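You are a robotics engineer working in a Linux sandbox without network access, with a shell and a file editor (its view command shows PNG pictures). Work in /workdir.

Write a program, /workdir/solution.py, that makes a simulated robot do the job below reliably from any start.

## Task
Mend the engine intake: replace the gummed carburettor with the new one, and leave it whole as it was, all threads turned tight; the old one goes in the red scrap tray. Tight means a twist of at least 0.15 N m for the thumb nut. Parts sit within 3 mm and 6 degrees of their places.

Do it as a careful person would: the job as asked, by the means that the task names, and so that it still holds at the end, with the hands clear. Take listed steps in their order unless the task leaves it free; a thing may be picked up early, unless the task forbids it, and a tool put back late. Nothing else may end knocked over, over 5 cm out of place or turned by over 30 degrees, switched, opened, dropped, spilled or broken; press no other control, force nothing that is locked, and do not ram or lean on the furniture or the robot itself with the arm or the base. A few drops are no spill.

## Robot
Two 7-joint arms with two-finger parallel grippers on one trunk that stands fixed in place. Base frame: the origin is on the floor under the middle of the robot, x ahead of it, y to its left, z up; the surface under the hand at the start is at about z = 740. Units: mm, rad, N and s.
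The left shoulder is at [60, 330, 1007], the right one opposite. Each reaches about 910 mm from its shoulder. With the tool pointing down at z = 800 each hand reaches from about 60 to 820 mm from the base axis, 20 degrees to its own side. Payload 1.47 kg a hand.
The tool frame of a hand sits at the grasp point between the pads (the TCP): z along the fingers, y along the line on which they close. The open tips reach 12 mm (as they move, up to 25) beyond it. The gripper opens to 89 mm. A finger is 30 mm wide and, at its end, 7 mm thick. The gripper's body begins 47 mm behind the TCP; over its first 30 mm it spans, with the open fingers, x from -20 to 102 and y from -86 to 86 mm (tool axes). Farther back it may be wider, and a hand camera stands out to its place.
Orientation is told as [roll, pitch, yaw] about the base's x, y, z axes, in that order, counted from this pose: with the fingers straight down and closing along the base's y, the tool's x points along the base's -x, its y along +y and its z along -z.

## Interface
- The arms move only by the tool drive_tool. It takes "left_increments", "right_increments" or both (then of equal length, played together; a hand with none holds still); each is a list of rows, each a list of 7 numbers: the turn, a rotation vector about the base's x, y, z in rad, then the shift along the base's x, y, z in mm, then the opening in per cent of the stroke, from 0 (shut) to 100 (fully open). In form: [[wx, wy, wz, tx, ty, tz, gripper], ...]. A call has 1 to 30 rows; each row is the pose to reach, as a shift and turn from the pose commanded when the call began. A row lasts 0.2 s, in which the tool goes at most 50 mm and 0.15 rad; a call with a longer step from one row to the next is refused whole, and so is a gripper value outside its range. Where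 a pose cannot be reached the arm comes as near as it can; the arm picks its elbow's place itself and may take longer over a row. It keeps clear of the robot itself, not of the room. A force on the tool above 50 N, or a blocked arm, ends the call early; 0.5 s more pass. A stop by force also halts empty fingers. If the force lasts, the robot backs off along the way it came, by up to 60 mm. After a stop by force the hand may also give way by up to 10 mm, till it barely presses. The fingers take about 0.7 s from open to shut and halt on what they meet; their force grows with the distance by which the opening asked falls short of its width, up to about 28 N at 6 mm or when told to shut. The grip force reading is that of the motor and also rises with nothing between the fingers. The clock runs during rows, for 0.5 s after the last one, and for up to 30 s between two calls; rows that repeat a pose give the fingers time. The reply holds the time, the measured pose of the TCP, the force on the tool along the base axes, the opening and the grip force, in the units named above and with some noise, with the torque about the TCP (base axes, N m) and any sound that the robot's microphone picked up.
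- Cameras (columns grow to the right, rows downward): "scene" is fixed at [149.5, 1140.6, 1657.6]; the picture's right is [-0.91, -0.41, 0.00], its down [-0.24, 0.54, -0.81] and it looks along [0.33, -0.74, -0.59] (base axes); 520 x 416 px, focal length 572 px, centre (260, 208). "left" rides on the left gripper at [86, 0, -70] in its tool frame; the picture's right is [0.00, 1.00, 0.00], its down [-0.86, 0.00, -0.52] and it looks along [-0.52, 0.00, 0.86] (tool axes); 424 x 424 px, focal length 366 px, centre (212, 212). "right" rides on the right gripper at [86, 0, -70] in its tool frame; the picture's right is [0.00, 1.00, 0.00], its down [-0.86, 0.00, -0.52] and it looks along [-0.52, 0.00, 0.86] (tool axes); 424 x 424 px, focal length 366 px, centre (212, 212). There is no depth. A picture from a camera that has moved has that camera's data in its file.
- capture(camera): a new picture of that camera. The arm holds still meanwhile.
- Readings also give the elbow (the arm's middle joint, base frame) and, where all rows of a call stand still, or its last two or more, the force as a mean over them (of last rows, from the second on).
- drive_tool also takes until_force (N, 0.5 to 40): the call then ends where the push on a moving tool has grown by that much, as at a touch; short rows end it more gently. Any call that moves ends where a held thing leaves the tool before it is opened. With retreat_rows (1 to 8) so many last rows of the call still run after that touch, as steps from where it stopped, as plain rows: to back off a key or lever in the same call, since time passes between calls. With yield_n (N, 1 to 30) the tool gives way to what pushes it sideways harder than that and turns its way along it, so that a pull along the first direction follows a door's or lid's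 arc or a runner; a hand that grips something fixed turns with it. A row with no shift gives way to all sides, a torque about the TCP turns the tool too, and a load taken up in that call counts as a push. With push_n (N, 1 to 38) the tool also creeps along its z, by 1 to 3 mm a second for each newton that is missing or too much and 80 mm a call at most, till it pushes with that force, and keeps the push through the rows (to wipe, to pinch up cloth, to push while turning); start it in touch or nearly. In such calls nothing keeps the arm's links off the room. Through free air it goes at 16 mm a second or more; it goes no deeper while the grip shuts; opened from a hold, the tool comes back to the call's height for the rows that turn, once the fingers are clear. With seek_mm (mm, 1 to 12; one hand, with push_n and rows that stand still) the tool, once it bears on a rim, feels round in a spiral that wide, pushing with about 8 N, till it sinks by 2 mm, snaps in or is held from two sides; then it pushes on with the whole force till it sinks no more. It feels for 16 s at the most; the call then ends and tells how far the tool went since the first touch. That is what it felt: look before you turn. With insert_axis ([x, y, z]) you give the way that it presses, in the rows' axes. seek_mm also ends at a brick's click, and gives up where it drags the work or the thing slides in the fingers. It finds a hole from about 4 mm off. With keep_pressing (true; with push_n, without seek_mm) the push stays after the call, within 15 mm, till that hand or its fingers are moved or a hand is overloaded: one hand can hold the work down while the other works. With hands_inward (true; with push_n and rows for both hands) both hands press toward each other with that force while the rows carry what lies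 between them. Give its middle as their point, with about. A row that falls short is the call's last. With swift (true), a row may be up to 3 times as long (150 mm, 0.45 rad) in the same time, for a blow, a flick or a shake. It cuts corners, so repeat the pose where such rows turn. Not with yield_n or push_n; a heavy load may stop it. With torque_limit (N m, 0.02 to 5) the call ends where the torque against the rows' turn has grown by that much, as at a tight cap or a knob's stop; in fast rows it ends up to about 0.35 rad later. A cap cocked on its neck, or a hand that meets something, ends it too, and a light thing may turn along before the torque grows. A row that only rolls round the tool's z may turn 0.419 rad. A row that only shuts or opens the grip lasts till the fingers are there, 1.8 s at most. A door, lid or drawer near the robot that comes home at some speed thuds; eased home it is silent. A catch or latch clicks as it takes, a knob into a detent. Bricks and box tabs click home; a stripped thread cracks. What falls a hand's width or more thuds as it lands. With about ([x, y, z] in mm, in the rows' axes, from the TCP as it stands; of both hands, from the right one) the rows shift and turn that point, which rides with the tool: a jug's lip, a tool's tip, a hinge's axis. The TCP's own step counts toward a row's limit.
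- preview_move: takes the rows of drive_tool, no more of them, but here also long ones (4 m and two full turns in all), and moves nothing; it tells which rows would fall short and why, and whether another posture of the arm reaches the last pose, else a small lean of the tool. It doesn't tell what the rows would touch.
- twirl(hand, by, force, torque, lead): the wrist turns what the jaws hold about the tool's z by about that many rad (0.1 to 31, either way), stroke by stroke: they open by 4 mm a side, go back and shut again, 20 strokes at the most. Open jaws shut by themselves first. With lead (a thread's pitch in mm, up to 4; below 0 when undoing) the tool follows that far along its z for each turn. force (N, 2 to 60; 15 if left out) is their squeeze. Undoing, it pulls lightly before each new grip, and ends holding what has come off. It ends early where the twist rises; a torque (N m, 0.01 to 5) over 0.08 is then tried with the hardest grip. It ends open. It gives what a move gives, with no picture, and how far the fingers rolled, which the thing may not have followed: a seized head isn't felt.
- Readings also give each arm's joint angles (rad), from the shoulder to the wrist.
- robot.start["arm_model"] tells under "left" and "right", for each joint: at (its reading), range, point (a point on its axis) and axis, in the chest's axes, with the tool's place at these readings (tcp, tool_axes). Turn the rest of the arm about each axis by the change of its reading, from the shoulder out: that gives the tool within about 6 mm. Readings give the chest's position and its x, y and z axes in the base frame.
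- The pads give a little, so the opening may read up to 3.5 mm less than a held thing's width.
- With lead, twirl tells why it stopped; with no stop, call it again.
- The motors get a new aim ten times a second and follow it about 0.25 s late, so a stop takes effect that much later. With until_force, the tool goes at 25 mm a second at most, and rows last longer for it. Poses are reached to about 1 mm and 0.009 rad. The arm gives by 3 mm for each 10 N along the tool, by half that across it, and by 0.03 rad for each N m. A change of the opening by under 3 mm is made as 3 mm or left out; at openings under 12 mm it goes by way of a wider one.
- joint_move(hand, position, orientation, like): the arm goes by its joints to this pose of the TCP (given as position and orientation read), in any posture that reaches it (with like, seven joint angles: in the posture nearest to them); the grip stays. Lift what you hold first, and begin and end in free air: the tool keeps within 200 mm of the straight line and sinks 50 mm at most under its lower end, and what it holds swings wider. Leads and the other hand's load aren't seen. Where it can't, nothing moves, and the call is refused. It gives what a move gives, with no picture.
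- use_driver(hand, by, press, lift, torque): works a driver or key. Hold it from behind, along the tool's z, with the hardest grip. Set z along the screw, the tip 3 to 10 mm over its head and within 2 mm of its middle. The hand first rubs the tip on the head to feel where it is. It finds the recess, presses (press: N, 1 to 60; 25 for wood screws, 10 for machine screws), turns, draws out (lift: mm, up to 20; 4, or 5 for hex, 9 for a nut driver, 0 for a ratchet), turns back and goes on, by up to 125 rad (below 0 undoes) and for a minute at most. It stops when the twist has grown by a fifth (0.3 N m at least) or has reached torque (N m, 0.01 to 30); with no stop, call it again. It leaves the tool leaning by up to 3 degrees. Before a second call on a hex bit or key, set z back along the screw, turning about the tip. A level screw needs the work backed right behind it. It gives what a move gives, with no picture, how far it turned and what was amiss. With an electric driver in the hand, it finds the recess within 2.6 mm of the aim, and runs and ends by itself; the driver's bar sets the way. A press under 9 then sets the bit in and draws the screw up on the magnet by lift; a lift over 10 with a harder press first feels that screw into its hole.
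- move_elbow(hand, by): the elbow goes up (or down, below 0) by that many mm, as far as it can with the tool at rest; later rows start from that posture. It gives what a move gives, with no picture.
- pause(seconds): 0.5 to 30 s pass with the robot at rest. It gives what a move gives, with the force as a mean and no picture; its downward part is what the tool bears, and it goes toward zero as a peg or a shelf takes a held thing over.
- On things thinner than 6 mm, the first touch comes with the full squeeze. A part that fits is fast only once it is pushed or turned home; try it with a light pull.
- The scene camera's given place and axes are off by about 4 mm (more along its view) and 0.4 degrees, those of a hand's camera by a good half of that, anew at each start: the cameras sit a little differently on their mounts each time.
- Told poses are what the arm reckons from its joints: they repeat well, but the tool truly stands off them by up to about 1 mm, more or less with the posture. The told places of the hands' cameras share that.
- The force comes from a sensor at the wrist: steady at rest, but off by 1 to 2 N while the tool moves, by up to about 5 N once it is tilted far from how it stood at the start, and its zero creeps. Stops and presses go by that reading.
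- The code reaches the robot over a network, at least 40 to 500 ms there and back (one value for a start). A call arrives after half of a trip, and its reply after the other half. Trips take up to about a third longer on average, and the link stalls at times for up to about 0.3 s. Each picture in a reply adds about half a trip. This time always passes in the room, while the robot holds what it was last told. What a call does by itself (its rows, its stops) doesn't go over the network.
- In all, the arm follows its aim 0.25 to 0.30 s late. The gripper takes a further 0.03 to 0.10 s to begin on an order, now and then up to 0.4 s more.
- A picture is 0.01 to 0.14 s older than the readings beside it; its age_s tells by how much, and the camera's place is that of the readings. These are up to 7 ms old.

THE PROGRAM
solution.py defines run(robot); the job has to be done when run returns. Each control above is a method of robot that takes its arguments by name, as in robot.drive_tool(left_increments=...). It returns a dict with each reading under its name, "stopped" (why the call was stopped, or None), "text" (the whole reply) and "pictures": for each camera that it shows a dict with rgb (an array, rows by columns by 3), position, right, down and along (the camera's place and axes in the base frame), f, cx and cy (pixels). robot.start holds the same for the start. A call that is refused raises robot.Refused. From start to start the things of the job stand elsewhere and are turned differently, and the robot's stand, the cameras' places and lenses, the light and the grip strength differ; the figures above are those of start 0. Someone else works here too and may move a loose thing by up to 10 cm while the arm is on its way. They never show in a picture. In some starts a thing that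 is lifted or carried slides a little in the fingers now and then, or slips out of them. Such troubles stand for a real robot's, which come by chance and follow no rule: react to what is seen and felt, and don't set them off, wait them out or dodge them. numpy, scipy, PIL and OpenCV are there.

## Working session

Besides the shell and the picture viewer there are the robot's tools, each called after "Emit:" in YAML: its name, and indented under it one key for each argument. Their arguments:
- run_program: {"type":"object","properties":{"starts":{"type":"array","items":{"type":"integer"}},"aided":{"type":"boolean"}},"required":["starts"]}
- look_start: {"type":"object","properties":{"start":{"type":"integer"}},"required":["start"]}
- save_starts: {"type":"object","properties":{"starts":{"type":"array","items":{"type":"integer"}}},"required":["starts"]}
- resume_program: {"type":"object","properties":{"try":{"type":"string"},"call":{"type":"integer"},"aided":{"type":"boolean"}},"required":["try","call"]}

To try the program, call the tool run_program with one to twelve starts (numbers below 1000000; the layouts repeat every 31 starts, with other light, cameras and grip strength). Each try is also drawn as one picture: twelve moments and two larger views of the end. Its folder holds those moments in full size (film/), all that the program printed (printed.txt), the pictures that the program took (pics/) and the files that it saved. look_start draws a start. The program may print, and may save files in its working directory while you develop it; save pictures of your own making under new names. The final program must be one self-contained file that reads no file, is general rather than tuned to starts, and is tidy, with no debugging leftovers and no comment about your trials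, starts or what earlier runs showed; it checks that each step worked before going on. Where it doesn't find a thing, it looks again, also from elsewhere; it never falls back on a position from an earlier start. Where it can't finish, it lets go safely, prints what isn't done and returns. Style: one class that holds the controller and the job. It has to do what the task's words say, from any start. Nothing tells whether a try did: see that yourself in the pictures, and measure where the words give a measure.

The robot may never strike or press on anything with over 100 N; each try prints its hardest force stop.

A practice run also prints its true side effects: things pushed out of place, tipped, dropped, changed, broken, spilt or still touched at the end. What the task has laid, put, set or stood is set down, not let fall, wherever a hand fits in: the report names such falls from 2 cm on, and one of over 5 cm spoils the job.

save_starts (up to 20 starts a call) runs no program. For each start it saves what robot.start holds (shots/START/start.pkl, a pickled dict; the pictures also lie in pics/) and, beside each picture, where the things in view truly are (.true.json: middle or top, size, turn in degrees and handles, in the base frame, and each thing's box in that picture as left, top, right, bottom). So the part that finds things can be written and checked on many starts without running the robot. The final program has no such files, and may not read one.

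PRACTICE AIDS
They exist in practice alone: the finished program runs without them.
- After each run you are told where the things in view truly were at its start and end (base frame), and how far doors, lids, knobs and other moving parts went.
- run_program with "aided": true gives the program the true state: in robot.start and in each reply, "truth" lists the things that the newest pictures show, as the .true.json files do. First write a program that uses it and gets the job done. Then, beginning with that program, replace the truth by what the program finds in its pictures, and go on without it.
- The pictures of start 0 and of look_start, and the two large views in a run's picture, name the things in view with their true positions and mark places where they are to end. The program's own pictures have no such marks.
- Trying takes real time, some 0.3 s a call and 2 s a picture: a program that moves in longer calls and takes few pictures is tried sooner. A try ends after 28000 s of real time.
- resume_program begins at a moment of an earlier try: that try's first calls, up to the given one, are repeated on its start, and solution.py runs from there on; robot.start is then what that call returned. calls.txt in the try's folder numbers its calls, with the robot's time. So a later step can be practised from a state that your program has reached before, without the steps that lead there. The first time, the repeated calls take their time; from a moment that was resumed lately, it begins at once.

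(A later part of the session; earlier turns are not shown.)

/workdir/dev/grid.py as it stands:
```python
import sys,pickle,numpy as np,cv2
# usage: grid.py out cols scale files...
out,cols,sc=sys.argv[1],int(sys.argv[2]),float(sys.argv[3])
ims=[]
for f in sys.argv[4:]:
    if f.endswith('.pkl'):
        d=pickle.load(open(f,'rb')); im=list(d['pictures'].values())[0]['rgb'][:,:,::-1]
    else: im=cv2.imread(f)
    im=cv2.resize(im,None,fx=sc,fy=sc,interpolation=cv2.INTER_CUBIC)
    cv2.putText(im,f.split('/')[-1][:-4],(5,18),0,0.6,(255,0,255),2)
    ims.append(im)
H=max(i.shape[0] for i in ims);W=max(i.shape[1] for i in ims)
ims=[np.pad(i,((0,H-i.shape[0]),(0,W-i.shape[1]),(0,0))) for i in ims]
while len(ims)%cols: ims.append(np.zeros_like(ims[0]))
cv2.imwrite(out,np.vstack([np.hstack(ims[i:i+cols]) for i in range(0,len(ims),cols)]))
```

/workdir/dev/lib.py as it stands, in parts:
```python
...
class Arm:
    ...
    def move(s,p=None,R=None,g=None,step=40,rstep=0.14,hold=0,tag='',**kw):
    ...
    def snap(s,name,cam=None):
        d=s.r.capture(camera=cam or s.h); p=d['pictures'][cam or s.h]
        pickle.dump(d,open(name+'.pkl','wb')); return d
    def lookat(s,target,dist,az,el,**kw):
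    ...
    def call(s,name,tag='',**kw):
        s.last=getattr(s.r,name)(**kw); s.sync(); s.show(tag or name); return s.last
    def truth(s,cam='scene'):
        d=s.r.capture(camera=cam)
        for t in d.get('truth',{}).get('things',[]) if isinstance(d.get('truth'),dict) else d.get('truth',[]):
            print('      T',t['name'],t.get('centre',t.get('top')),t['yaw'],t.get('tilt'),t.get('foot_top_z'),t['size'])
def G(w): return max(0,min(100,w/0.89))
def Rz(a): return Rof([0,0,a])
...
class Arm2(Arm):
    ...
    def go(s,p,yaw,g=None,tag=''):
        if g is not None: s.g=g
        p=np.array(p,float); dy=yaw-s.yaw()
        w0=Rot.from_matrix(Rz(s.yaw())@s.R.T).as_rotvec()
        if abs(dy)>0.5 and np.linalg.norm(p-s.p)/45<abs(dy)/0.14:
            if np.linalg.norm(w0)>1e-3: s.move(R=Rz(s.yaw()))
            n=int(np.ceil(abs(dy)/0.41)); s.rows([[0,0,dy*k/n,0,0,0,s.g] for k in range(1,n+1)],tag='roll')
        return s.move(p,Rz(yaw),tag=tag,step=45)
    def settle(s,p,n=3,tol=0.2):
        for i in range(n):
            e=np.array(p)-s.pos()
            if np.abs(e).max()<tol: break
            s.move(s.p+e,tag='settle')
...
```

```bash
cd /workdir; D=$(ls -d runs/* | tail -1); echo $D; grep -E '^(turn|back|relax)|>>|T thumb' $D/printed.txt | cut -c1-200 | head -40; tail -3 $D/calls.txt
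```

```text
runs/007_start0
back t=13.9 [619.5, 157.1, 938.0] [0.002, 0.002, 0.092] F [-2.0, 1.8, 0.7] T [0.01, 0.06, -0.01] w 24.7 27.5 q [0.41, 0.417, -0.134, 1.578, 0.058, 1.154, -2.786]
turn t=17.8 [620.4, 157.0, 939.0] [-0.002, -0.002, -0.485] F [2.6, 0.8, -5.5] T [0.0, -0.05, -0.02] w 23.9 27.9 q [1.105, 0.7, -1.112, 1.545, 0.644, 1.302, 2.567]
relax t=18.6 [620.4, 157.0, 939.0] [-0.002, -0.001, -0.489] F [-0.1, 0.7, -0.2] T [0.02, 0.04, 0.02] w 23.9 27.9 q [1.103, 0.698, -1.11, 1.543, 0.644, 1.302, 2.566]
back t=23.2 [620.3, 157.3, 939.0] [0.002, -0.002, 0.378] F [-0.7, 2.3, 0.0] T [0.06, 0.03, -0.02] w 24.7 27.9 q [0.473, 0.421, -0.211, 1.576, 0.091, 1.154, -2.52]
turn t=27.1 [620.4, 157.1, 939.8] [-0.004, 0.002, -0.199] F [0.1, 2.4, -5.9] T [0.03, -0.03, 0.0] w 24.7 28.5 q [1.119, 0.726, -1.15, 1.536, 0.677, 1.326, 2.836]
relax t=27.9 [620.4, 157.1, 939.8] [-0.005, 0.002, -0.199] F [-2.0, 2.9, -0.1] T [0.0, 0.06, 0.0] w 24.7 27.4 q [1.117, 0.726, -1.148, 1.534, 0.677, 1.326, 2.836]
back t=32.5 [619.9, 157.0, 939.8] [0.0, -0.002, 0.391] F [-2.1, 2.2, 0.6] T [-0.03, 0.02, -0.01] w 24.7 28.2 q [0.445, 0.415, -0.176, 1.578, 0.075, 1.154, -2.498]
turn t=36.3 [619.7, 157.3, 940.6] [0.0, 0.002, -0.187] F [0.3, 2.5, -5.2] T [-0.03, 0.01, -0.01] w 24.7 27.6 q [1.114, 0.712, -1.134, 1.538, 0.658, 1.319, 2.859]
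relax t=37.2 [619.7, 157.3, 940.6] [-0.002, 0.002, -0.187] F [-1.8, 2.9, -0.2] T [-0.03, 0.1, 0.0] w 24.7 28.2 q [1.114, 0.714, -1.134, 1.536, 0.66, 1.319, 2.859]
back t=41.8 [620.2, 157.4, 940.9] [0.002, -0.002, 0.382] F [-0.9, 1.8, 0.3] T [0.03, 0.04, 0.01] w 24.3 28.2 q [0.468, 0.419, -0.208, 1.573, 0.089, 1.159, -2.517]
turn t=45.7 [620.2, 157.0, 941.9] [0.0, 0.0, -0.192] F [0.1, 2.2, -6.2] T [0.08, -0.1, 0.02] w 24.3 27.5 q [1.121, 0.723, -1.15, 1.534, 0.672, 1.326, 2.848]
relax t=46.5 [620.2, 156.9, 941.9] [0.001, 0.002, -0.197] F [-2.6, 2.6, -0.1] T [0.11, 0.01, 0.01] w 24.3 28.1 q [1.121, 0.723, -1.148, 1.531, 0.668, 1.328, 2.845]
back t=51.5 [619.6, 157.2, 941.4] [0.002, -0.002, 0.389] F [-2.3, 1.0, 0.3] T [0.05, 0.05, -0.03] w 23.9 27.6 q [0.475, 0.417, -0.213, 1.574, 0.091, 1.159, -2.51]
turn t=55.4 [619.5, 157.2, 942.2] [-0.002, 0.002, -0.187] F [0.9, 2.6, -7.2] T [-0.04, -0.05, -0.03] w 23.9 28.1 q [1.112, 0.705, -1.127, 1.536, 0.651, 1.318, 2.864]
relax t=56.2 [619.6, 157.2, 942.1] [-0.002, 0.002, -0.187] F [-2.4, 3.3, -0.2] T [-0.12, 0.08, 0.01] w 23.9 27.6 q [1.11, 0.705, -1.127, 1.534, 0.651, 1.319, 2.864]
back t=60.8 [619.8, 157.1, 942.5] [0.003, -0.002, 0.372] F [-1.6, 1.7, 1.0] T [0.04, 0.02, -0.03] w 24.3 27.5 q [0.456, 0.417, -0.19, 1.567, 0.08, 1.166, -2.52]
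turn t=64.7 [620.0, 157.1, 943.4] [0.001, 0.002, -0.203] F [0.1, 3.1, -5.4] T [-0.17, 0.01, 0.0] w 24.3 27.6 q [1.115, 0.712, -1.14, 1.531, 0.658, 1.326, 2.845]
relax t=65.5 [620.0, 157.1, 943.4] [0.002, 0.002, -0.204] F [-1.6, 2.5, -0.2] T [0.0, 0.05, -0.02] w 24.3 27.8 q [1.115, 0.714, -1.138, 1.531, 0.658, 1.326, 2.843]
back t=70.2 [619.8, 157.0, 943.6] [0.004, 0.0, 0.384] F [-1.7, 1.2, 0.3] T [0.05, 0.05, -0.03] w 24.7 28.0 q [0.464, 0.417, -0.201, 1.566, 0.086, 1.169, -2.512]
turn t=74.1 [620.0, 155.6, 948.1] [0.0, 0.0, -0.201] F [0.2, 0.0, -0.2] T [0.0, 0.03, 0.01] w 24.3 27.8 q [1.112, 0.707, -1.136, 1.52, 0.651, 1.333, 2.852]
      T thumb nut [621.0, 156.0, 929.0] 28.0 0 [920.0, 938.0] [25.0, 25.0, 18.0]
      T thumb nut [620.0, 103.0, 919.0] -90.0 0 [910.0, 928.0] [25.0, 25.0, 18.0]
     >> ["stopped in row 1 (left hand): the force on the tool changed by as much as was asked; the commanded pose now lies on the row's line, as far along as the tool got"]
back t=95.0 [620.1, 103.3, 938.5] [0.0, -0.001, 0.136] F [1.1, -1.8, 0.3] T [0.07, -0.01, -0.01] w 24.7 27.8 q [0.724, 0.517, -0.447, 1.475, 0.23, 1.201, -2.759]
turn t=98.8 [619.4, 103.3, 939.3] [0.002, 0.002, -0.447] F [-2.7, -0.8, -6.1] T [0.14, -0.05, 0.0] w 23.9 28.5 q [1.216, 0.974, -1.382, 1.414, 0.948, 1.506, 2.576]
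relax t=99.7 [619.4, 103.3, 939.3] [0.002, 0.002, -0.447] F [-4.4, -1.0, -0.4] T [0.21, -0.01, 0.02] w 23.9 28.1 q [1.215, 0.974, -1.381, 1.412, 0.948, 1.506, 2.576]
back t=104.3 [620.1, 103.5, 939.2] [-0.002, 0.0, 0.408] F [1.1, -0.3, -0.4] T [0.03, 0.0, -0.01] w 24.7 28.4 q [0.787, 0.534, -0.532, 1.473, 0.281, 1.21, -2.517]
turn t=108.1 [620.2, 103.4, 940.0] [-0.004, -0.003, -0.168] F [0.7, -0.8, -6.8] T [0.05, -0.08, 0.03] w 24.7 27.8 q [1.222, 0.997, -1.414, 1.414, 0.984, 1.524, 2.84]
relax t=108.9 [620.2, 103.4, 940.0] [-0.004, -0.004, -0.171] F [-1.1, -0.3, -0.3] T [0.03, 0.03, 0.03] w 24.7 27.9 q [1.222, 0.997, -1.412, 1.415, 0.984, 1.522, 2.838]
back t=113.8 [619.9, 103.4, 940.1] [0.0, -0.005, 0.424] F [0.7, -1.3, -0.1] T [0.02, 0.01, -0.02] w 24.7 27.7 q [0.791, 0.531, -0.536, 1.475, 0.278, 1.21, -2.498]
turn t=117.6 [620.1, 103.2, 941.1] [-0.002, -0.002, -0.159] F [0.5, -0.2, -7.5] T [0.0, -0.03, 0.04] w 24.7 28.3 q [1.22, 0.993, -1.41, 1.412, 0.977, 1.524, 2.854]
relax t=118.4 [620.1, 103.2, 941.1] [-0.002, -0.002, -0.161] F [-1.3, -0.2, -0.1] T [-0.01, 0.04, 0.03] w 24.7 28.5 q [1.22, 0.993, -1.408, 1.412, 0.977, 1.522, 2.852]
back t=123.2 [620.3, 103.5, 941.0] [-0.005, -0.002, 0.421] F [0.4, -1.4, -0.4] T [-0.03, -0.01, 0.0] w 24.3 27.7 q [0.791, 0.531, -0.536, 1.473, 0.281, 1.21, -2.505]
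turn t=127.1 [620.2, 103.3, 941.9] [-0.003, -0.001, -0.154] F [2.6, -2.1, -5.9] T [-0.02, -0.07, 0.0] w 24.3 28.1 q [1.22, 1.002, -1.422, 1.408, 0.988, 1.532, 2.854]
relax t=127.9 [620.2, 103.3, 941.9] [-0.002, -0.002, -0.157] F [-0.5, -0.7, -0.3] T [-0.01, 0.0, 0.03] w 24.3 27.9 q [1.22, 1.0, -1.419, 1.407, 0.986, 1.532, 2.852]
back t=132.7 [620.6, 103.7, 941.6] [0.0, 0.0, 0.415] F [1.0, -2.0, -0.1] T [0.02, 0.03, -0.02] w 23.9 27.6 q [0.782, 0.532, -0.527, 1.463, 0.276, 1.218, -2.508]
turn t=136.6 [620.5, 103.1, 942.5] [-0.003, -0.004, -0.16] F [3.0, -2.1, -7.7] T [0.0, -0.12, -0.02] w 23.9 28.1 q [1.222, 1.004, -1.426, 1.408, 0.993, 1.534, 2.847]
relax t=137.4 [620.5, 103.1, 942.5] [-0.003, -0.005, -0.16] F [1.3, -2.6, -0.4] T [0.06, -0.03, 0.02] w 23.9 28.4 q [1.222, 1.004, -1.426, 1.408, 0.991, 1.532, 2.845]
back t=142.1 [620.6, 103.5, 942.9] [0.0, -0.004, 0.426] F [0.7, -0.8, -0.2] T [0.04, -0.01, -0.01] w 24.3 27.8 q [0.792, 0.532, -0.539, 1.464, 0.279, 1.218, -2.499]
turn t=146.2 [620.8, 103.1, 943.8] [-0.005, -0.002, -0.155] F [2.6, -2.1, -5.7] T [0.07, -0.19, -0.01] w 24.3 27.6 q [1.215, 0.988, -1.408, 1.403, 0.976, 1.529, 2.859]
76 172.6 s drive_tool
77 172.7 s capture
78 172.9 s capture
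```

```bash
cd /workdir; cat > dev/x4.py <<'E'
def run(robot):
    L=Arm2(robot,'left'); Rr=Arm2(robot,'right')
    print(list(robot.start))
    L.go([620,130,960],np.pi/2,g=G(75)); L.snap('u0')
    L.move([620,130,885.5],until_force=5); L.settle([620,130,885.5],n=1); L.snap('u1')
    L.move(g=0,tag='shut'); L.snap('u2')
    L.move([620,130,905],step=10,hold=2); L.snap('u3'); L.truth()
    L.move([620,130,960],step=10,hold=2); L.snap('u4'); L.truth()
    L.move([620,130,1000]); L.snap('u5')
    Rr.lookat([620,130,940],330,30,10); Rr.snap('r0')
    Rr.move([350,-300,1100],Rz(0))
    L.go([420,290,1000],np.pi/2)
    L.move([420,290,770])
    L.move([420,290,750],until_force=4)
    L.move(g=G(75))
    L.move([420,290,850]); L.snap('u6')
    L.move([420,290,1000])
    L.go([620,130,960],np.pi/2,g=100); L.snap('c0')
    L.go([620,130,960],np.pi); L.snap('c1')
    L.truth()
E
cat dev/lib.py dev/x4.py > solution.py
```

```text
(no output)
```

Emit:
resume_program:
  try: "runs/007_start0"
  call: 78
  aided: true

```text
start 0: the program ran to its end; ended at 206 s after 31 calls; force stops 1, the hardest at 50 N; side effects: none; picture: runs/008_start0/film.png
truly, at the start (base frame, mm): heat insulator middle [620.0, 130.0, 809.0], turned -90.0 degrees; new carburettor middle [550.0, 299.0, 765.0], turned -73.0 degrees; filter base middle [620.0, 130.0, 874.0], turned -90.0 degrees; air cleaner cover middle [620.0, 130.0, 891.0], turned -90.0 degrees; thumb nut middle [620.0, 157.0, 919.0], turned -90.0 degrees; thumb nut middle [620.0, 103.0, 919.0], turned -90.0 degrees; gummed carburettor middle [611.0, 130.0, 841.0], turned -90.0 degrees; red scrap tray top [651.0, 446.0, 744.0], turned -87.0 degrees
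truly, at the end (base frame, mm): heat insulator middle [620.0, 130.0, 809.0], turned -90.0 degrees; new carburettor middle [550.0, 299.0, 765.0], turned -73.0 degrees; filter base middle [421.0, 291.0, 748.0], turned -90.0 degrees; air cleaner cover middle [421.0, 291.0, 765.0], turned -90.0 degrees; thumb nut middle [430.0, 100.0, 749.0], turned -140.0 degrees; thumb nut middle [431.0, 160.0, 749.0], turned -141.0 degrees; gummed carburettor middle [612.0, 130.0, 841.0], turned -90.0 degrees; red scrap tray top [651.0, 446.0, 744.0], turned -87.0 degrees; scrap tray middle [651.0, 446.0, 757.0], turned -87.0 degrees; leaflet middle [946.0, -158.0, 873.0], turned -99.0 degrees
 2.213, -0.073, 1.557, -2.95]
 t=193.5 [419.6, 289.6, 1000.2] [-0.002, 0.0, 1.574] F [-0.1, -0.4, -1.3] T [0.05, -0.02, 0.01] w 59.3 27.2 q [2.339, 0.562, -2.382, 2.309, 0.393, 1.283, -1.813]
 t=195.4 [420.1, 289.8, 770.8] [0.0, -0.002, 1.574] F [-0.1, 0.1, -0.9] T [-0.01, -0.03, 0.02] w 59.3 27.5 q [2.101, -0.161, -2.04, 2.632, -0.332, 0.459, -1.213]
 t=196.7 [420.3, 290.2, 761.5] [-0.002, 0.0, 1.574] F [-0.3, -0.3, -1.3] T [0.06, -0.04, 0.01] w 59.3 27.6 q [2.159, -0.209, -2.119, 2.625, -0.429, 0.44, -1.143]
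     >> ['stopped in row 1 (left hand): the force on the tool passed its limit at 50 N (the readings are from after the stop); the commanded pose is now the measured one']
 t=197.9 [420.4, 290.2, 761.3] [-0.002, 0.0, 1.574] F [-0.2, -0.4, -0.2] T [0.07, -0.04, 0.01] w 74.9 0.0 q [2.161, -0.211, -2.121, 2.625, -0.433, 0.44, -1.141]
 t=199.2 [419.7, 290.2, 849.2] [-0.004, 0.0, 1.574] F [-0.1, -0.1, -0.4] T [0.04, -0.02, 0.0] w 74.9 0.1 q [2.18, 0.344, -2.054, 2.58, 0.442, 0.773, -1.792]
 t=201.0 [419.1, 290.2, 1000.5] [-0.004, 0.0, 1.576] F [-0.2, -0.5, 0.0] T [0.07, -0.03, 0.0] w 74.9 0.1 q [2.274, 0.6, -2.34, 2.309, 0.435, 1.3, -1.85]
 t=203.2 [619.9, 129.7, 959.2] [0.004, 0.004, 1.573] F [-0.1, -0.3, -0.5] T [0.05, -0.01, 0.01] w 88.9 0.0 q [2.751, -0.668, -2.105, 1.459, -0.574, 1.344, -0.888]
roll t=204.8 [619.7, 130.2, 959.4] [0.002, 0.0, -3.14] F [-0.1, 0.0, -0.2] T [0.02, -0.01, 0.01] w 88.9 0.1 q [2.838, -0.586, -2.264, 1.475, -0.457, 1.293, 0.62]
 t=205.7 [619.7, 130.2, 959.5] [0.002, 0.002, -3.14] F [-0.2, -0.4, -0.2] T [0.05, -0.03, 0.01] w 88.9 0.1 q [2.838, -0.586, -2.264, 1.475, -0.457, 1.293, 0.618]
      T heat insulator [620.0, 130.0, 809.0] -90.0 0 [802.0, 816.0] [72.0, 36.0, 14.0]
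      T new carburettor [550.0, 299.0, 765.0] -73.0 0 [740.0, 790.0] [72.0, 68.0, 50.0]
      T filter base [421.0, 291.0, 748.0] -90.0 0 [740.0, 757.0] [113.0, 59.0, 17.0]
      T air cleaner cover [421.0, 291.0, 765.0] -90.0 0 [745.0, 784.0] [113.0, 59.0, 38.0]
      T thumb nut [430.0, 100.0, 749.0] -140.0 0 [740.0, 758.0] [25.0, 25.0, 18.0]
      T thumb nut [431.0, 160.0, 749.0] -141.0 0 [740.0, 758.0] [25.0, 25.0, 18.0]
      T gummed carburettor [612.0, 130.0, 841.0] -90.0 0 [816.0, 866.0] [72.0, 68.0, 50.0]
      T red scrap tray [651.0, 446.0, 744.0] -87.0 None None [138.0, 108.0]
      T scrap tray [651.0, 446.0, 757.0] -87.0 0 [740.0, 775.0] [150.0, 120.0, 35.0]
      T leaflet [946.0, -158.0, 873.0] -99.0 0 [740.0, 1005.0] [420.0, 193.0, 265.0]
```

```bash
cd /workdir; D=$(ls -d runs/* | tail -1); echo $D; cut -c1-130 $D/printed.txt | grep -vE 'T (heat|new|thumb|red|scrap|leaf)' | head -60; tail -3 $D/calls.txt; python3 dev/grid.py view/a.png 4 1.2 $D/u?.pkl $D/r0.pkl $D/c?.pkl
```

```text
runs/008_start0
['stopped', 'text', 'time_s', 'left_position', 'left_orientation', 'left_force', 'left_wrist_torque', 'left_grip_width', 'left_gra
 t=174.3 [619.3, 130.2, 960.6] [0.0, -0.004, 1.576] F [0.1, -0.2, -0.2] T [0.03, 0.0, 0.0] w 74.9 0.1 q [2.796, -0.621, -2.185, 1.
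 t=178.0 [619.4, 130.4, 885.9] [0.0, -0.004, 1.576] F [0.0, -0.3, -0.3] T [0.04, 0.0, 0.01] w 74.9 0.1 q [2.794, -0.691, -2.231, 1
settle t=178.8 [620.9, 129.7, 886.3] [0.0, -0.002, 1.576] F [-0.1, -0.4, -0.4] T [0.06, -0.02, 0.0] w 74.9 0.0 q [2.798, -0.695, -
shut t=180.6 [620.7, 129.4, 886.4] [0.0, -0.002, 1.575] F [-0.1, -0.3, -0.3] T [0.04, 0.0, 0.01] w 59.7 27.9 q [2.8, -0.696, -2.23
 t=182.2 [619.5, 130.2, 905.7] [0.0, -0.002, 1.575] F [0.0, -0.4, -1.5] T [0.05, -0.02, 0.01] w 59.7 27.8 q [2.787, -0.675, -2.208
      T filter base [620.0, 130.0, 894.0] -90.0 1 [885.0, 903.0] [113.0, 59.0, 17.0]
      T air cleaner cover [619.0, 130.0, 910.0] -90.0 1 [891.0, 930.0] [113.0, 59.0, 38.0]
      T gummed carburettor [612.0, 130.0, 841.0] -90.0 0 [816.0, 866.0] [72.0, 68.0, 50.0]
 t=184.9 [619.2, 129.8, 960.5] [0.0, -0.002, 1.575] F [-0.1, -0.4, -1.6] T [0.06, -0.02, 0.0] w 59.3 27.4 q [2.794, -0.623, -2.183
      T filter base [619.0, 130.0, 949.0] -90.0 1 [940.0, 958.0] [113.0, 59.0, 17.0]
      T air cleaner cover [619.0, 130.0, 965.0] -90.0 1 [946.0, 985.0] [113.0, 59.0, 38.0]
      T gummed carburettor [612.0, 130.0, 841.0] -90.0 0 [816.0, 866.0] [72.0, 68.0, 50.0]
 t=186.2 [619.7, 129.8, 1001.1] [0.0, -0.002, 1.576] F [-0.3, -0.4, -0.9] T [0.04, -0.04, 0.01] w 59.3 27.0 q [2.808, -0.613, -2.1
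 t=189.0 [432.6, 21.9, 1016.3] [-0.007, -0.85, 0.529] F [-0.4, 0.1, -0.3] T [0.07, -0.05, -0.01] w 88.9 0.0 q [0.091, -0.328, 0.63
 t=191.7 [349.7, -300.0, 1099.6] [0.009, 0.002, 0.0] F [-0.4, -0.2, 0.2] T [0.01, -0.05, 0.0] w 88.9 0.0 q [0.302, -0.632, -0.138,
 t=193.5 [419.6, 289.6, 1000.2] [-0.002, 0.0, 1.574] F [-0.1, -0.4, -1.3] T [0.05, -0.02, 0.01] w 59.3 27.2 q [2.339, 0.562, -2.38
 t=195.4 [420.1, 289.8, 770.8] [0.0, -0.002, 1.574] F [-0.1, 0.1, -0.9] T [-0.01, -0.03, 0.02] w 59.3 27.5 q [2.101, -0.161, -2.04
 t=196.7 [420.3, 290.2, 761.5] [-0.002, 0.0, 1.574] F [-0.3, -0.3, -1.3] T [0.06, -0.04, 0.01] w 59.3 27.6 q [2.159, -0.209, -2.11
     >> ['stopped in row 1 (left hand): the force on the tool passed its limit at 50 N (the readings are from after the stop); the
 t=197.9 [420.4, 290.2, 761.3] [-0.002, 0.0, 1.574] F [-0.2, -0.4, -0.2] T [0.07, -0.04, 0.01] w 74.9 0.0 q [2.161, -0.211, -2.121
 t=199.2 [419.7, 290.2, 849.2] [-0.004, 0.0, 1.574] F [-0.1, -0.1, -0.4] T [0.04, -0.02, 0.0] w 74.9 0.1 q [2.18, 0.344, -2.054, 2
 t=201.0 [419.1, 290.2, 1000.5] [-0.004, 0.0, 1.576] F [-0.2, -0.5, 0.0] T [0.07, -0.03, 0.0] w 74.9 0.1 q [2.274, 0.6, -2.34, 2.3
 t=203.2 [619.9, 129.7, 959.2] [0.004, 0.004, 1.573] F [-0.1, -0.3, -0.5] T [0.05, -0.01, 0.01] w 88.9 0.0 q [2.751, -0.668, -2.10
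roll t=204.8 [619.7, 130.2, 959.4] [0.002, 0.0, -3.14] F [-0.1, 0.0, -0.2] T [0.02, -0.01, 0.01] w 88.9 0.1 q [2.838, -0.586, -2.2
 t=205.7 [619.7, 130.2, 959.5] [0.002, 0.002, -3.14] F [-0.2, -0.4, -0.2] T [0.05, -0.03, 0.01] w 88.9 0.1 q [2.838, -0.586, -2.26
      T filter base [421.0, 291.0, 748.0] -90.0 0 [740.0, 757.0] [113.0, 59.0, 17.0]
      T air cleaner cover [421.0, 291.0, 765.0] -90.0 0 [745.0, 784.0] [113.0, 59.0, 38.0]
      T gummed carburettor [612.0, 130.0, 841.0] -90.0 0 [816.0, 866.0] [72.0, 68.0, 50.0]
107 205.7 s drive_tool
108 205.8 s capture
109 205.9 s capture
```

View /workdir/view/a.png

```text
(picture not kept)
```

```bash
cd /workdir; ls runs
cat runs/008_start0/printed.txt | head -1; python3 - <<'E'
import pickle
d=pickle.load(open('/workdir/runs/008_start0/c1.pkl','rb'))
print(d['truth'])
E
```

```text
002_start1
004_start0
005_start0
006_start0
007_start0
008_start0
['stopped', 'text', 'time_s', 'left_position', 'left_orientation', 'left_force', 'left_wrist_torque', 'left_grip_width', 'left_grasp_force', 'left_joint angles', 'left_elbow', 'right_position', 'right_orientation', 'right_force', 'right_wrist_torque', 'right_grip_width', 'right_grasp_force', 'right_joint angles', 'right_elbow', 'chest position', 'chest axes', 'taken', 'truth', 'pictures', 'arm_model']
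[{'name': 'heat insulator', 'centre': [620.0, 130.0, 809.0], 'size': [72.0, 36.0, 14.0], 'yaw': -90.0, 'tilt': 0, 'foot_top_z': [802.0, 816.0]}, {'name': 'new carburettor', 'centre': [550.0, 299.0, 765.0], 'size': [72.0, 68.0, 50.0], 'yaw': -73.0, 'tilt': 0, 'foot_top_z': [740.0, 790.0]}, {'name': 'filter base', 'centre': [421.0, 291.0, 748.0], 'size': [113.0, 59.0, 17.0], 'yaw': -90.0, 'tilt': 0, 'foot_top_z': [740.0, 757.0]}, {'name': 'air cleaner cover', 'centre': [421.0, 291.0, 765.0], 'size': [113.0, 59.0, 38.0], 'yaw': -90.0, 'tilt': 0, 'foot_top_z': [745.0, 784.0]}, {'name': 'thumb nut', 'centre': [430.0, 100.0, 749.0], 'size': [25.0, 25.0, 18.0], 'yaw': -140.0, 'tilt': 0, 'foot_top_z': [740.0, 758.0]}, {'name': 'thumb nut', 'centre': [431.0, 160.0, 749.0], 'size': [25.0, 25.0, 18.0], 'yaw': -141.0, 'tilt': 0, 'foot_top_z': [740.0, 758.0]}, {'name': 'gummed carburettor', 'centre': [612.0, 130.0, 841.0], 'size': [72.0, 68.0, 50.0], 'yaw': -90.0, 'tilt': 0, 'foot_top_z': [816.0, 866.0]}, {'name': 'red scrap tray', 'top': [651.0, 446.0, 744.0], 'size': [138.0, 108.0], 'yaw': -87.0}, {'name': 'scrap tray', 'centre': [651.0, 446.0, 757.0], 'size': [150.0, 120.0, 35.0], 'yaw': -87.0, 'tilt': 0, 'foot_top_z': [740.0, 775.0]}, {'name': 'leaflet', 'centre': [946.0, -158.0, 873.0], 'size': [420.0, 193.0, 265.0], 'yaw': -99.0, 'tilt': 0, 'foot_top_z': [740.0, 1005.0]}]
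```

```bash
cd /workdir; cat > dev/x5.py <<'E'
def tr(L,names,cam='scene'):
    d=L.r.capture(camera=cam)
    for t in d['truth']:
        if any(n in t['name'] for n in names): print('      T',t['name'],t.get('centre',t.get('top')),t['yaw'],t.get('tilt'),t.get('foot_top_z'))
def run(robot):
    L=Arm2(robot,'left')
    L.go([620,130,890],np.pi,g=100); L.snap('a0')
    L.move([620,130,877],step=2,until_force=4); L.snap('a1')
    L.move(g=0,tag='shut'); L.snap('a2')
    L.move([620,130,930],step=10,hold=2); L.snap('a3'); tr(L,['gummed','insul'])
    L.move([620,130,1000],step=15,hold=2); L.snap('a4'); tr(L,['gummed','insul'])
    for i,(dx,dy) in enumerate([(0,0),(1.2,0),(0,2),(3,0)]):
        L.move([620+dx,130+dy,986]); L.snap('b%d'%i)
        d=L.move([620+dx,130+dy,968],step=1.5,until_force=4,tag='down')
        tr(L,['gummed'])
        if d['stopped']:
            L.snap('s%d'%i)
            L.call('drive_tool',left_increments=[[0,0,0,0,0,0,0]]*3,push_n=8,seek_mm=5,tag='seek'); L.snap('t%d'%i); tr(L,['gummed'])
        L.move([L.p[0],L.p[1],990],step=10)
    L.move([620,130,1000])
    L.go([651,446,1000],np.pi)
    L.move([660,446,815]); L.snap('d0')
    L.move([660,446,800],step=1.5,until_force=3); tr(L,['gummed'])
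    L.move(g=G(80)); L.move([660,446,880]); L.snap('d1')
    a=np.radians(197)
    L.go([558.6,301.6,880],a,g=100); L.snap('e0')
    L.move([558.6,301.6,801]); L.snap('e1')
    L.move(g=0); L.snap('e2')
    L.move([558.6,301.6,1000])
    L.go([620,130,1000],np.pi); L.snap('e3'); tr(L,['new'])
    L.move([620,130,986]); L.snap('e4')
E
cat dev/lib.py dev/x5.py > solution.py
```

```text
(no output)
```

Emit:
resume_program:
  try: "runs/008_start0"
  call: 109
  aided: true

```text
start 0: the program ran to its end; ended at 289 s after 61 calls; force stops 1, the hardest at 50 N; side effects: ci carb is still touched; picture: runs/009_start0/film.png
truly, at the start (base frame, mm): heat insulator middle [620.0, 130.0, 809.0], turned -90.0 degrees; new carburettor middle [550.0, 299.0, 765.0], turned -73.0 degrees; filter base middle [620.0, 130.0, 874.0], turned -90.0 degrees; air cleaner cover middle [620.0, 130.0, 891.0], turned -90.0 degrees; thumb nut middle [620.0, 157.0, 919.0], turned -90.0 degrees; thumb nut middle [620.0, 103.0, 919.0], turned -90.0 degrees; gummed carburettor middle [611.0, 130.0, 841.0], turned -90.0 degrees; red scrap tray top [651.0, 446.0, 744.0], turned -87.0 degrees
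truly, at the end (base frame, mm): heat insulator middle [620.0, 130.0, 809.0], turned -90.0 degrees; new carburettor middle [611.0, 129.0, 950.0], turned -90.0 degrees; filter base middle [421.0, 291.0, 748.0], turned -90.0 degrees; air cleaner cover middle [421.0, 291.0, 765.0], turned -90.0 degrees; thumb nut middle [430.0, 100.0, 749.0], turned -140.0 degrees; thumb nut middle [431.0, 160.0, 749.0], turned -141.0 degrees; gummed carburettor middle [652.0, 446.0, 769.0], turned -90.0 degrees; red scrap tray top [651.0, 446.0, 744.0], turned -87.0 degrees; scrap tray middle [651.0, 446.0, 757.0], turned -87.0 degrees
    T gummed carburettor [611.0, 129.0, 863.0] -90.0 1 [837.0, 889.0]
 t=269.6 [618.6, 129.1, 990.2] [0.016, -0.009, 3.136] F [-0.3, -0.3, -2.3] T [0.04, -0.07, 0.02] w 71.8 27.6 q [2.77, -0.637, -2.112, 1.395, -0.525, 1.408, 0.646]
 t=270.4 [619.7, 130.0, 1000.2] [0.016, -0.011, 3.136] F [-0.3, -0.4, -2.0] T [0.05, -0.05, 0.01] w 71.8 27.9 q [2.779, -0.639, -2.108, 1.361, -0.524, 1.438, 0.641]
 t=272.6 [650.3, 445.0, 1000.1] [-0.003, 0.002, -3.142] F [-0.2, -0.7, -1.8] T [0.08, -0.07, 0.01] w 71.8 27.8 q [2.295, -0.635, -2.166, 1.332, -0.524, 1.436, 0.103]
 t=274.3 [659.6, 446.2, 815.6] [-0.007, 0.004, -3.14] F [-0.3, -0.2, -1.2] T [0.02, -0.09, 0.01] w 71.8 28.0 q [2.332, -0.829, -2.316, 1.562, -0.681, 1.051, 0.204]
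 t=277.0 [659.8, 445.9, 804.3] [-0.005, 0.0, -3.14] F [-0.3, -0.1, -2.0] T [0.01, -0.07, 0.02] w 71.8 28.0 q [2.337, -0.85, -2.323, 1.562, -0.695, 1.038, 0.211]
     >> ["stopped in row 10 (left hand): the force on the tool changed by as much as was asked; the commanded pose now lies on the row's line, as far along as the tool got"]
      T gummed carburettor [652.0, 446.0, 769.0] -90.0 1 [744.0, 795.0]
 t=278.6 [659.2, 445.6, 804.8] [-0.005, 0.002, -3.14] F [-0.1, -0.2, -0.2] T [0.03, -0.02, 0.01] w 80.6 0.2 q [2.335, -0.846, -2.321, 1.567, -0.696, 1.037, 0.211]
 t=279.6 [659.6, 445.7, 880.6] [-0.005, 0.004, -3.14] F [-0.3, -0.2, -0.2] T [0.04, -0.05, 0.01] w 80.6 0.0 q [2.297, -0.757, -2.232, 1.506, -0.63, 1.185, 0.173]
 t=281.4 [557.7, 301.3, 879.6] [0.0, 0.002, -2.847] F [-0.2, -0.3, -0.1] T [0.03, -0.03, 0.01] w 88.9 0.1 q [2.196, -0.391, -2.058, 2.047, -0.428, 0.948, 0.658]
 t=282.6 [557.9, 300.2, 801.7] [0.002, 0.002, -2.848] F [-0.2, -0.1, 0.1] T [0.02, -0.03, 0.02] w 88.9 0.1 q [2.33, -0.539, -2.225, 2.091, -0.606, 0.796, 0.775]
 t=284.5 [558.2, 301.1, 801.6] [0.0, 0.003, -2.847] F [0.2, -0.2, -0.1] T [0.05, -0.07, 0.01] w 71.8 27.5 q [2.33, -0.538, -2.227, 2.093, -0.609, 0.794, 0.777]
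 t=286.4 [558.1, 301.3, 999.9] [-0.002, 0.003, -2.847] F [-0.4, -0.6, -2.2] T [0.08, -0.1, 0.01] w 71.8 27.3 q [2.058, -0.206, -1.909, 1.852, -0.209, 1.225, 0.508]
 t=288.0 [620.2, 130.0, 1000.2] [-0.002, 0.007, -3.138] F [-0.3, -0.4, -1.7] T [0.04, -0.11, 0.01] w 71.8 27.6 q [2.765, -0.648, -2.077, 1.37, -0.565, 1.438, 0.672]
      T new carburettor [611.0, 129.0, 963.0] -90.0 0 [938.0, 988.0]
 t=289.1 [619.5, 129.4, 986.3] [0.0, 0.007, -3.14] F [-0.3, -0.5, -1.9] T [0.07, -0.07, 0.01] w 71.8 27.6 q [2.751, -0.654, -2.075, 1.41, -0.574, 1.401, 0.681]
```

```bash
cd /workdir; D=$(ls -d runs/* | tail -1); echo $D; sed 's/ q \[.*//' $D/printed.txt | cut -c1-260 | head -70; tail -1 $D/calls.txt; python3 dev/grid.py view/a.png 5 0.95 $D/[abstde]?.pkl
```

```text
runs/009_start0
 t=207.1 [619.4, 130.3, 890.2] [0.002, 0.0, -3.14] F [-0.1, -0.4, -0.5] T [0.06, -0.02, 0.01] w 88.5 0.0
 t=209.3 [619.7, 130.0, 876.9] [0.002, 0.0, -3.14] F [-0.2, -0.4, -0.1] T [0.06, -0.03, 0.0] w 88.9 0.1
shut t=211.2 [619.6, 129.9, 877.1] [0.002, 0.0, -3.14] F [0.1, -0.5, -0.2] T [0.05, -0.03, 0.01] w 71.8 28.2
 t=213.5 [619.6, 129.9, 930.3] [0.002, 0.002, -3.14] F [-0.1, -0.3, -2.3] T [0.04, -0.04, 0.01] w 71.8 27.7
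      T heat insulator [620.0, 130.0, 809.0] -90.0 0 [802.0, 816.0]
      T gummed carburettor [612.0, 130.0, 894.0] -90.0 0 [869.0, 919.0]
 t=215.9 [619.9, 130.1, 999.7] [0.002, 0.002, -3.14] F [-0.3, -0.2, -2.1] T [0.04, -0.06, 0.01] w 71.8 28.0
      T heat insulator [620.0, 130.0, 809.0] -90.0 0 [802.0, 816.0]
      T gummed carburettor [612.0, 130.0, 964.0] -90.0 0 [939.0, 989.0]
 t=217.0 [620.0, 129.6, 986.0] [0.002, 0.002, -3.14] F [-0.1, -0.3, -2.1] T [0.04, -0.03, 0.01] w 71.8 28.0
down t=220.1 [620.2, 130.2, 968.1] [0.002, 0.002, -3.14] F [0.0, 0.1, -2.1] T [-0.01, -0.02, 0.02] w 71.8 27.8
      T gummed carburettor [612.0, 130.0, 932.0] -90.0 0 [907.0, 957.0]
 t=221.7 [620.3, 129.4, 990.2] [0.002, 0.002, -3.14] F [0.1, -0.3, -1.6] T [0.04, -0.01, 0.0] w 71.8 28.1
 t=222.5 [620.9, 130.2, 986.1] [0.0, 0.0, -3.14] F [-0.2, -0.4, -2.0] T [0.06, -0.06, 0.02] w 71.8 28.4
down t=225.8 [620.9, 129.7, 967.5] [0.0, -0.002, -3.141] F [-0.8, 0.3, -2.3] T [0.05, -0.04, -0.01] w 71.8 28.0
      T gummed carburettor [612.0, 129.0, 932.0] -90.0 2 [906.0, 958.0]
 t=227.2 [621.1, 129.7, 990.7] [0.002, 0.002, -3.14] F [-0.3, -0.2, -2.1] T [0.04, -0.06, 0.0] w 71.8 28.0
 t=228.0 [620.1, 131.5, 986.0] [0.002, 0.0, -3.14] F [-0.1, -0.4, -2.2] T [0.06, -0.04, 0.01] w 71.8 27.8
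down t=230.5 [619.6, 131.0, 976.7] [0.002, 0.002, -3.14] F [-0.3, -1.0, -2.3] T [0.02, -0.05, 0.0] w 71.8 27.8
     >> ["stopped in row 9 (left hand): the force on the tool changed by as much as was asked; the commanded pose now lies on the row's line, as far along as the tool got"]
      T gummed carburettor [611.0, 131.0, 941.0] -90.0 1 [915.0, 966.0]
seek t=243.4 [619.6, 131.0, 896.4] [0.003, 0.0, 3.141] F [-2.1, -3.7, -1.5] T [-0.01, -0.05, -0.04] w 71.8 27.6
      T gummed carburettor [611.0, 130.0, 861.0] -90.0 1 [835.0, 886.0]
 t=246.5 [620.3, 132.1, 990.2] [0.002, 0.002, -3.14] F [-0.1, -0.4, -2.0] T [0.05, -0.05, 0.0] w 71.8 27.5
 t=247.3 [623.4, 130.3, 986.2] [0.002, 0.002, -3.14] F [0.1, -0.2, -1.9] T [0.03, -0.01, 0.01] w 71.8 27.8
down t=249.7 [623.6, 130.9, 978.3] [0.002, 0.0, -3.14] F [-0.1, -0.4, -2.1] T [0.06, -0.05, 0.01] w 71.8 27.8
     >> ["stopped in row 8 (left hand): the force on the tool changed by as much as was asked; the commanded pose now lies on the row's line, as far along as the tool got"]
      T gummed carburettor [615.0, 131.0, 943.0] -90.0 1 [917.0, 968.0]
seek t=266.4 [619.1, 130.1, 898.4] [0.014, -0.011, 3.136] F [-0.3, -0.1, -1.9] T [0.05, -0.06, 0.01] w 71.8 28.7
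     >> ['the left tool went since the first touch: [-5.0, -0.4, -80.0]']
      T gummed carburettor [611.0, 129.0, 863.0] -90.0 1 [837.0, 889.0]
 t=269.6 [618.6, 129.1, 990.2] [0.016, -0.009, 3.136] F [-0.3, -0.3, -2.3] T [0.04, -0.07, 0.02] w 71.8 27.6
 t=270.4 [619.7, 130.0, 1000.2] [0.016, -0.011, 3.136] F [-0.3, -0.4, -2.0] T [0.05, -0.05, 0.01] w 71.8 27.9
 t=272.6 [650.3, 445.0, 1000.1] [-0.003, 0.002, -3.142] F [-0.2, -0.7, -1.8] T [0.08, -0.07, 0.01] w 71.8 27.8
 t=274.3 [659.6, 446.2, 815.6] [-0.007, 0.004, -3.14] F [-0.3, -0.2, -1.2] T [0.02, -0.09, 0.01] w 71.8 28.0
 t=277.0 [659.8, 445.9, 804.3] [-0.005, 0.0, -3.14] F [-0.3, -0.1, -2.0] T [0.01, -0.07, 0.02] w 71.8 28.0
     >> ["stopped in row 10 (left hand): the force on the tool changed by as much as was asked; the commanded pose now lies on the row's line, as far along as the tool got"]
      T gummed carburettor [652.0, 446.0, 769.0] -90.0 1 [744.0, 795.0]
 t=278.6 [659.2, 445.6, 804.8] [-0.005, 0.002, -3.14] F [-0.1, -0.2, -0.2] T [0.03, -0.02, 0.01] w 80.6 0.2
 t=279.6 [659.6, 445.7, 880.6] [-0.005, 0.004, -3.14] F [-0.3, -0.2, -0.2] T [0.04, -0.05, 0.01] w 80.6 0.0
 t=281.4 [557.7, 301.3, 879.6] [0.0, 0.002, -2.847] F [-0.2, -0.3, -0.1] T [0.03, -0.03, 0.01] w 88.9 0.1
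 t=282.6 [557.9, 300.2, 801.7] [0.002, 0.002, -2.848] F [-0.2, -0.1, 0.1] T [0.02, -0.03, 0.02] w 88.9 0.1
 t=284.5 [558.2, 301.1, 801.6] [0.0, 0.003, -2.847] F [0.2, -0.2, -0.1] T [0.05, -0.07, 0.01] w 71.8 27.5
 t=286.4 [558.1, 301.3, 999.9] [-0.002, 0.003, -2.847] F [-0.4, -0.6, -2.2] T [0.08, -0.1, 0.01] w 71.8 27.3
 t=288.0 [620.2, 130.0, 1000.2] [-0.002, 0.007, -3.138] F [-0.3, -0.4, -1.7] T [0.04, -0.11, 0.01] w 71.8 27.6
      T new carburettor [611.0, 129.0, 963.0] -90.0 0 [938.0, 988.0]
 t=289.1 [619.5, 129.4, 986.3] [0.0, 0.007, -3.14] F [-0.3, -0.5, -1.9] T [0.07, -0.07, 0.01] w 71.8 27.6
170 289.2 s capture
```

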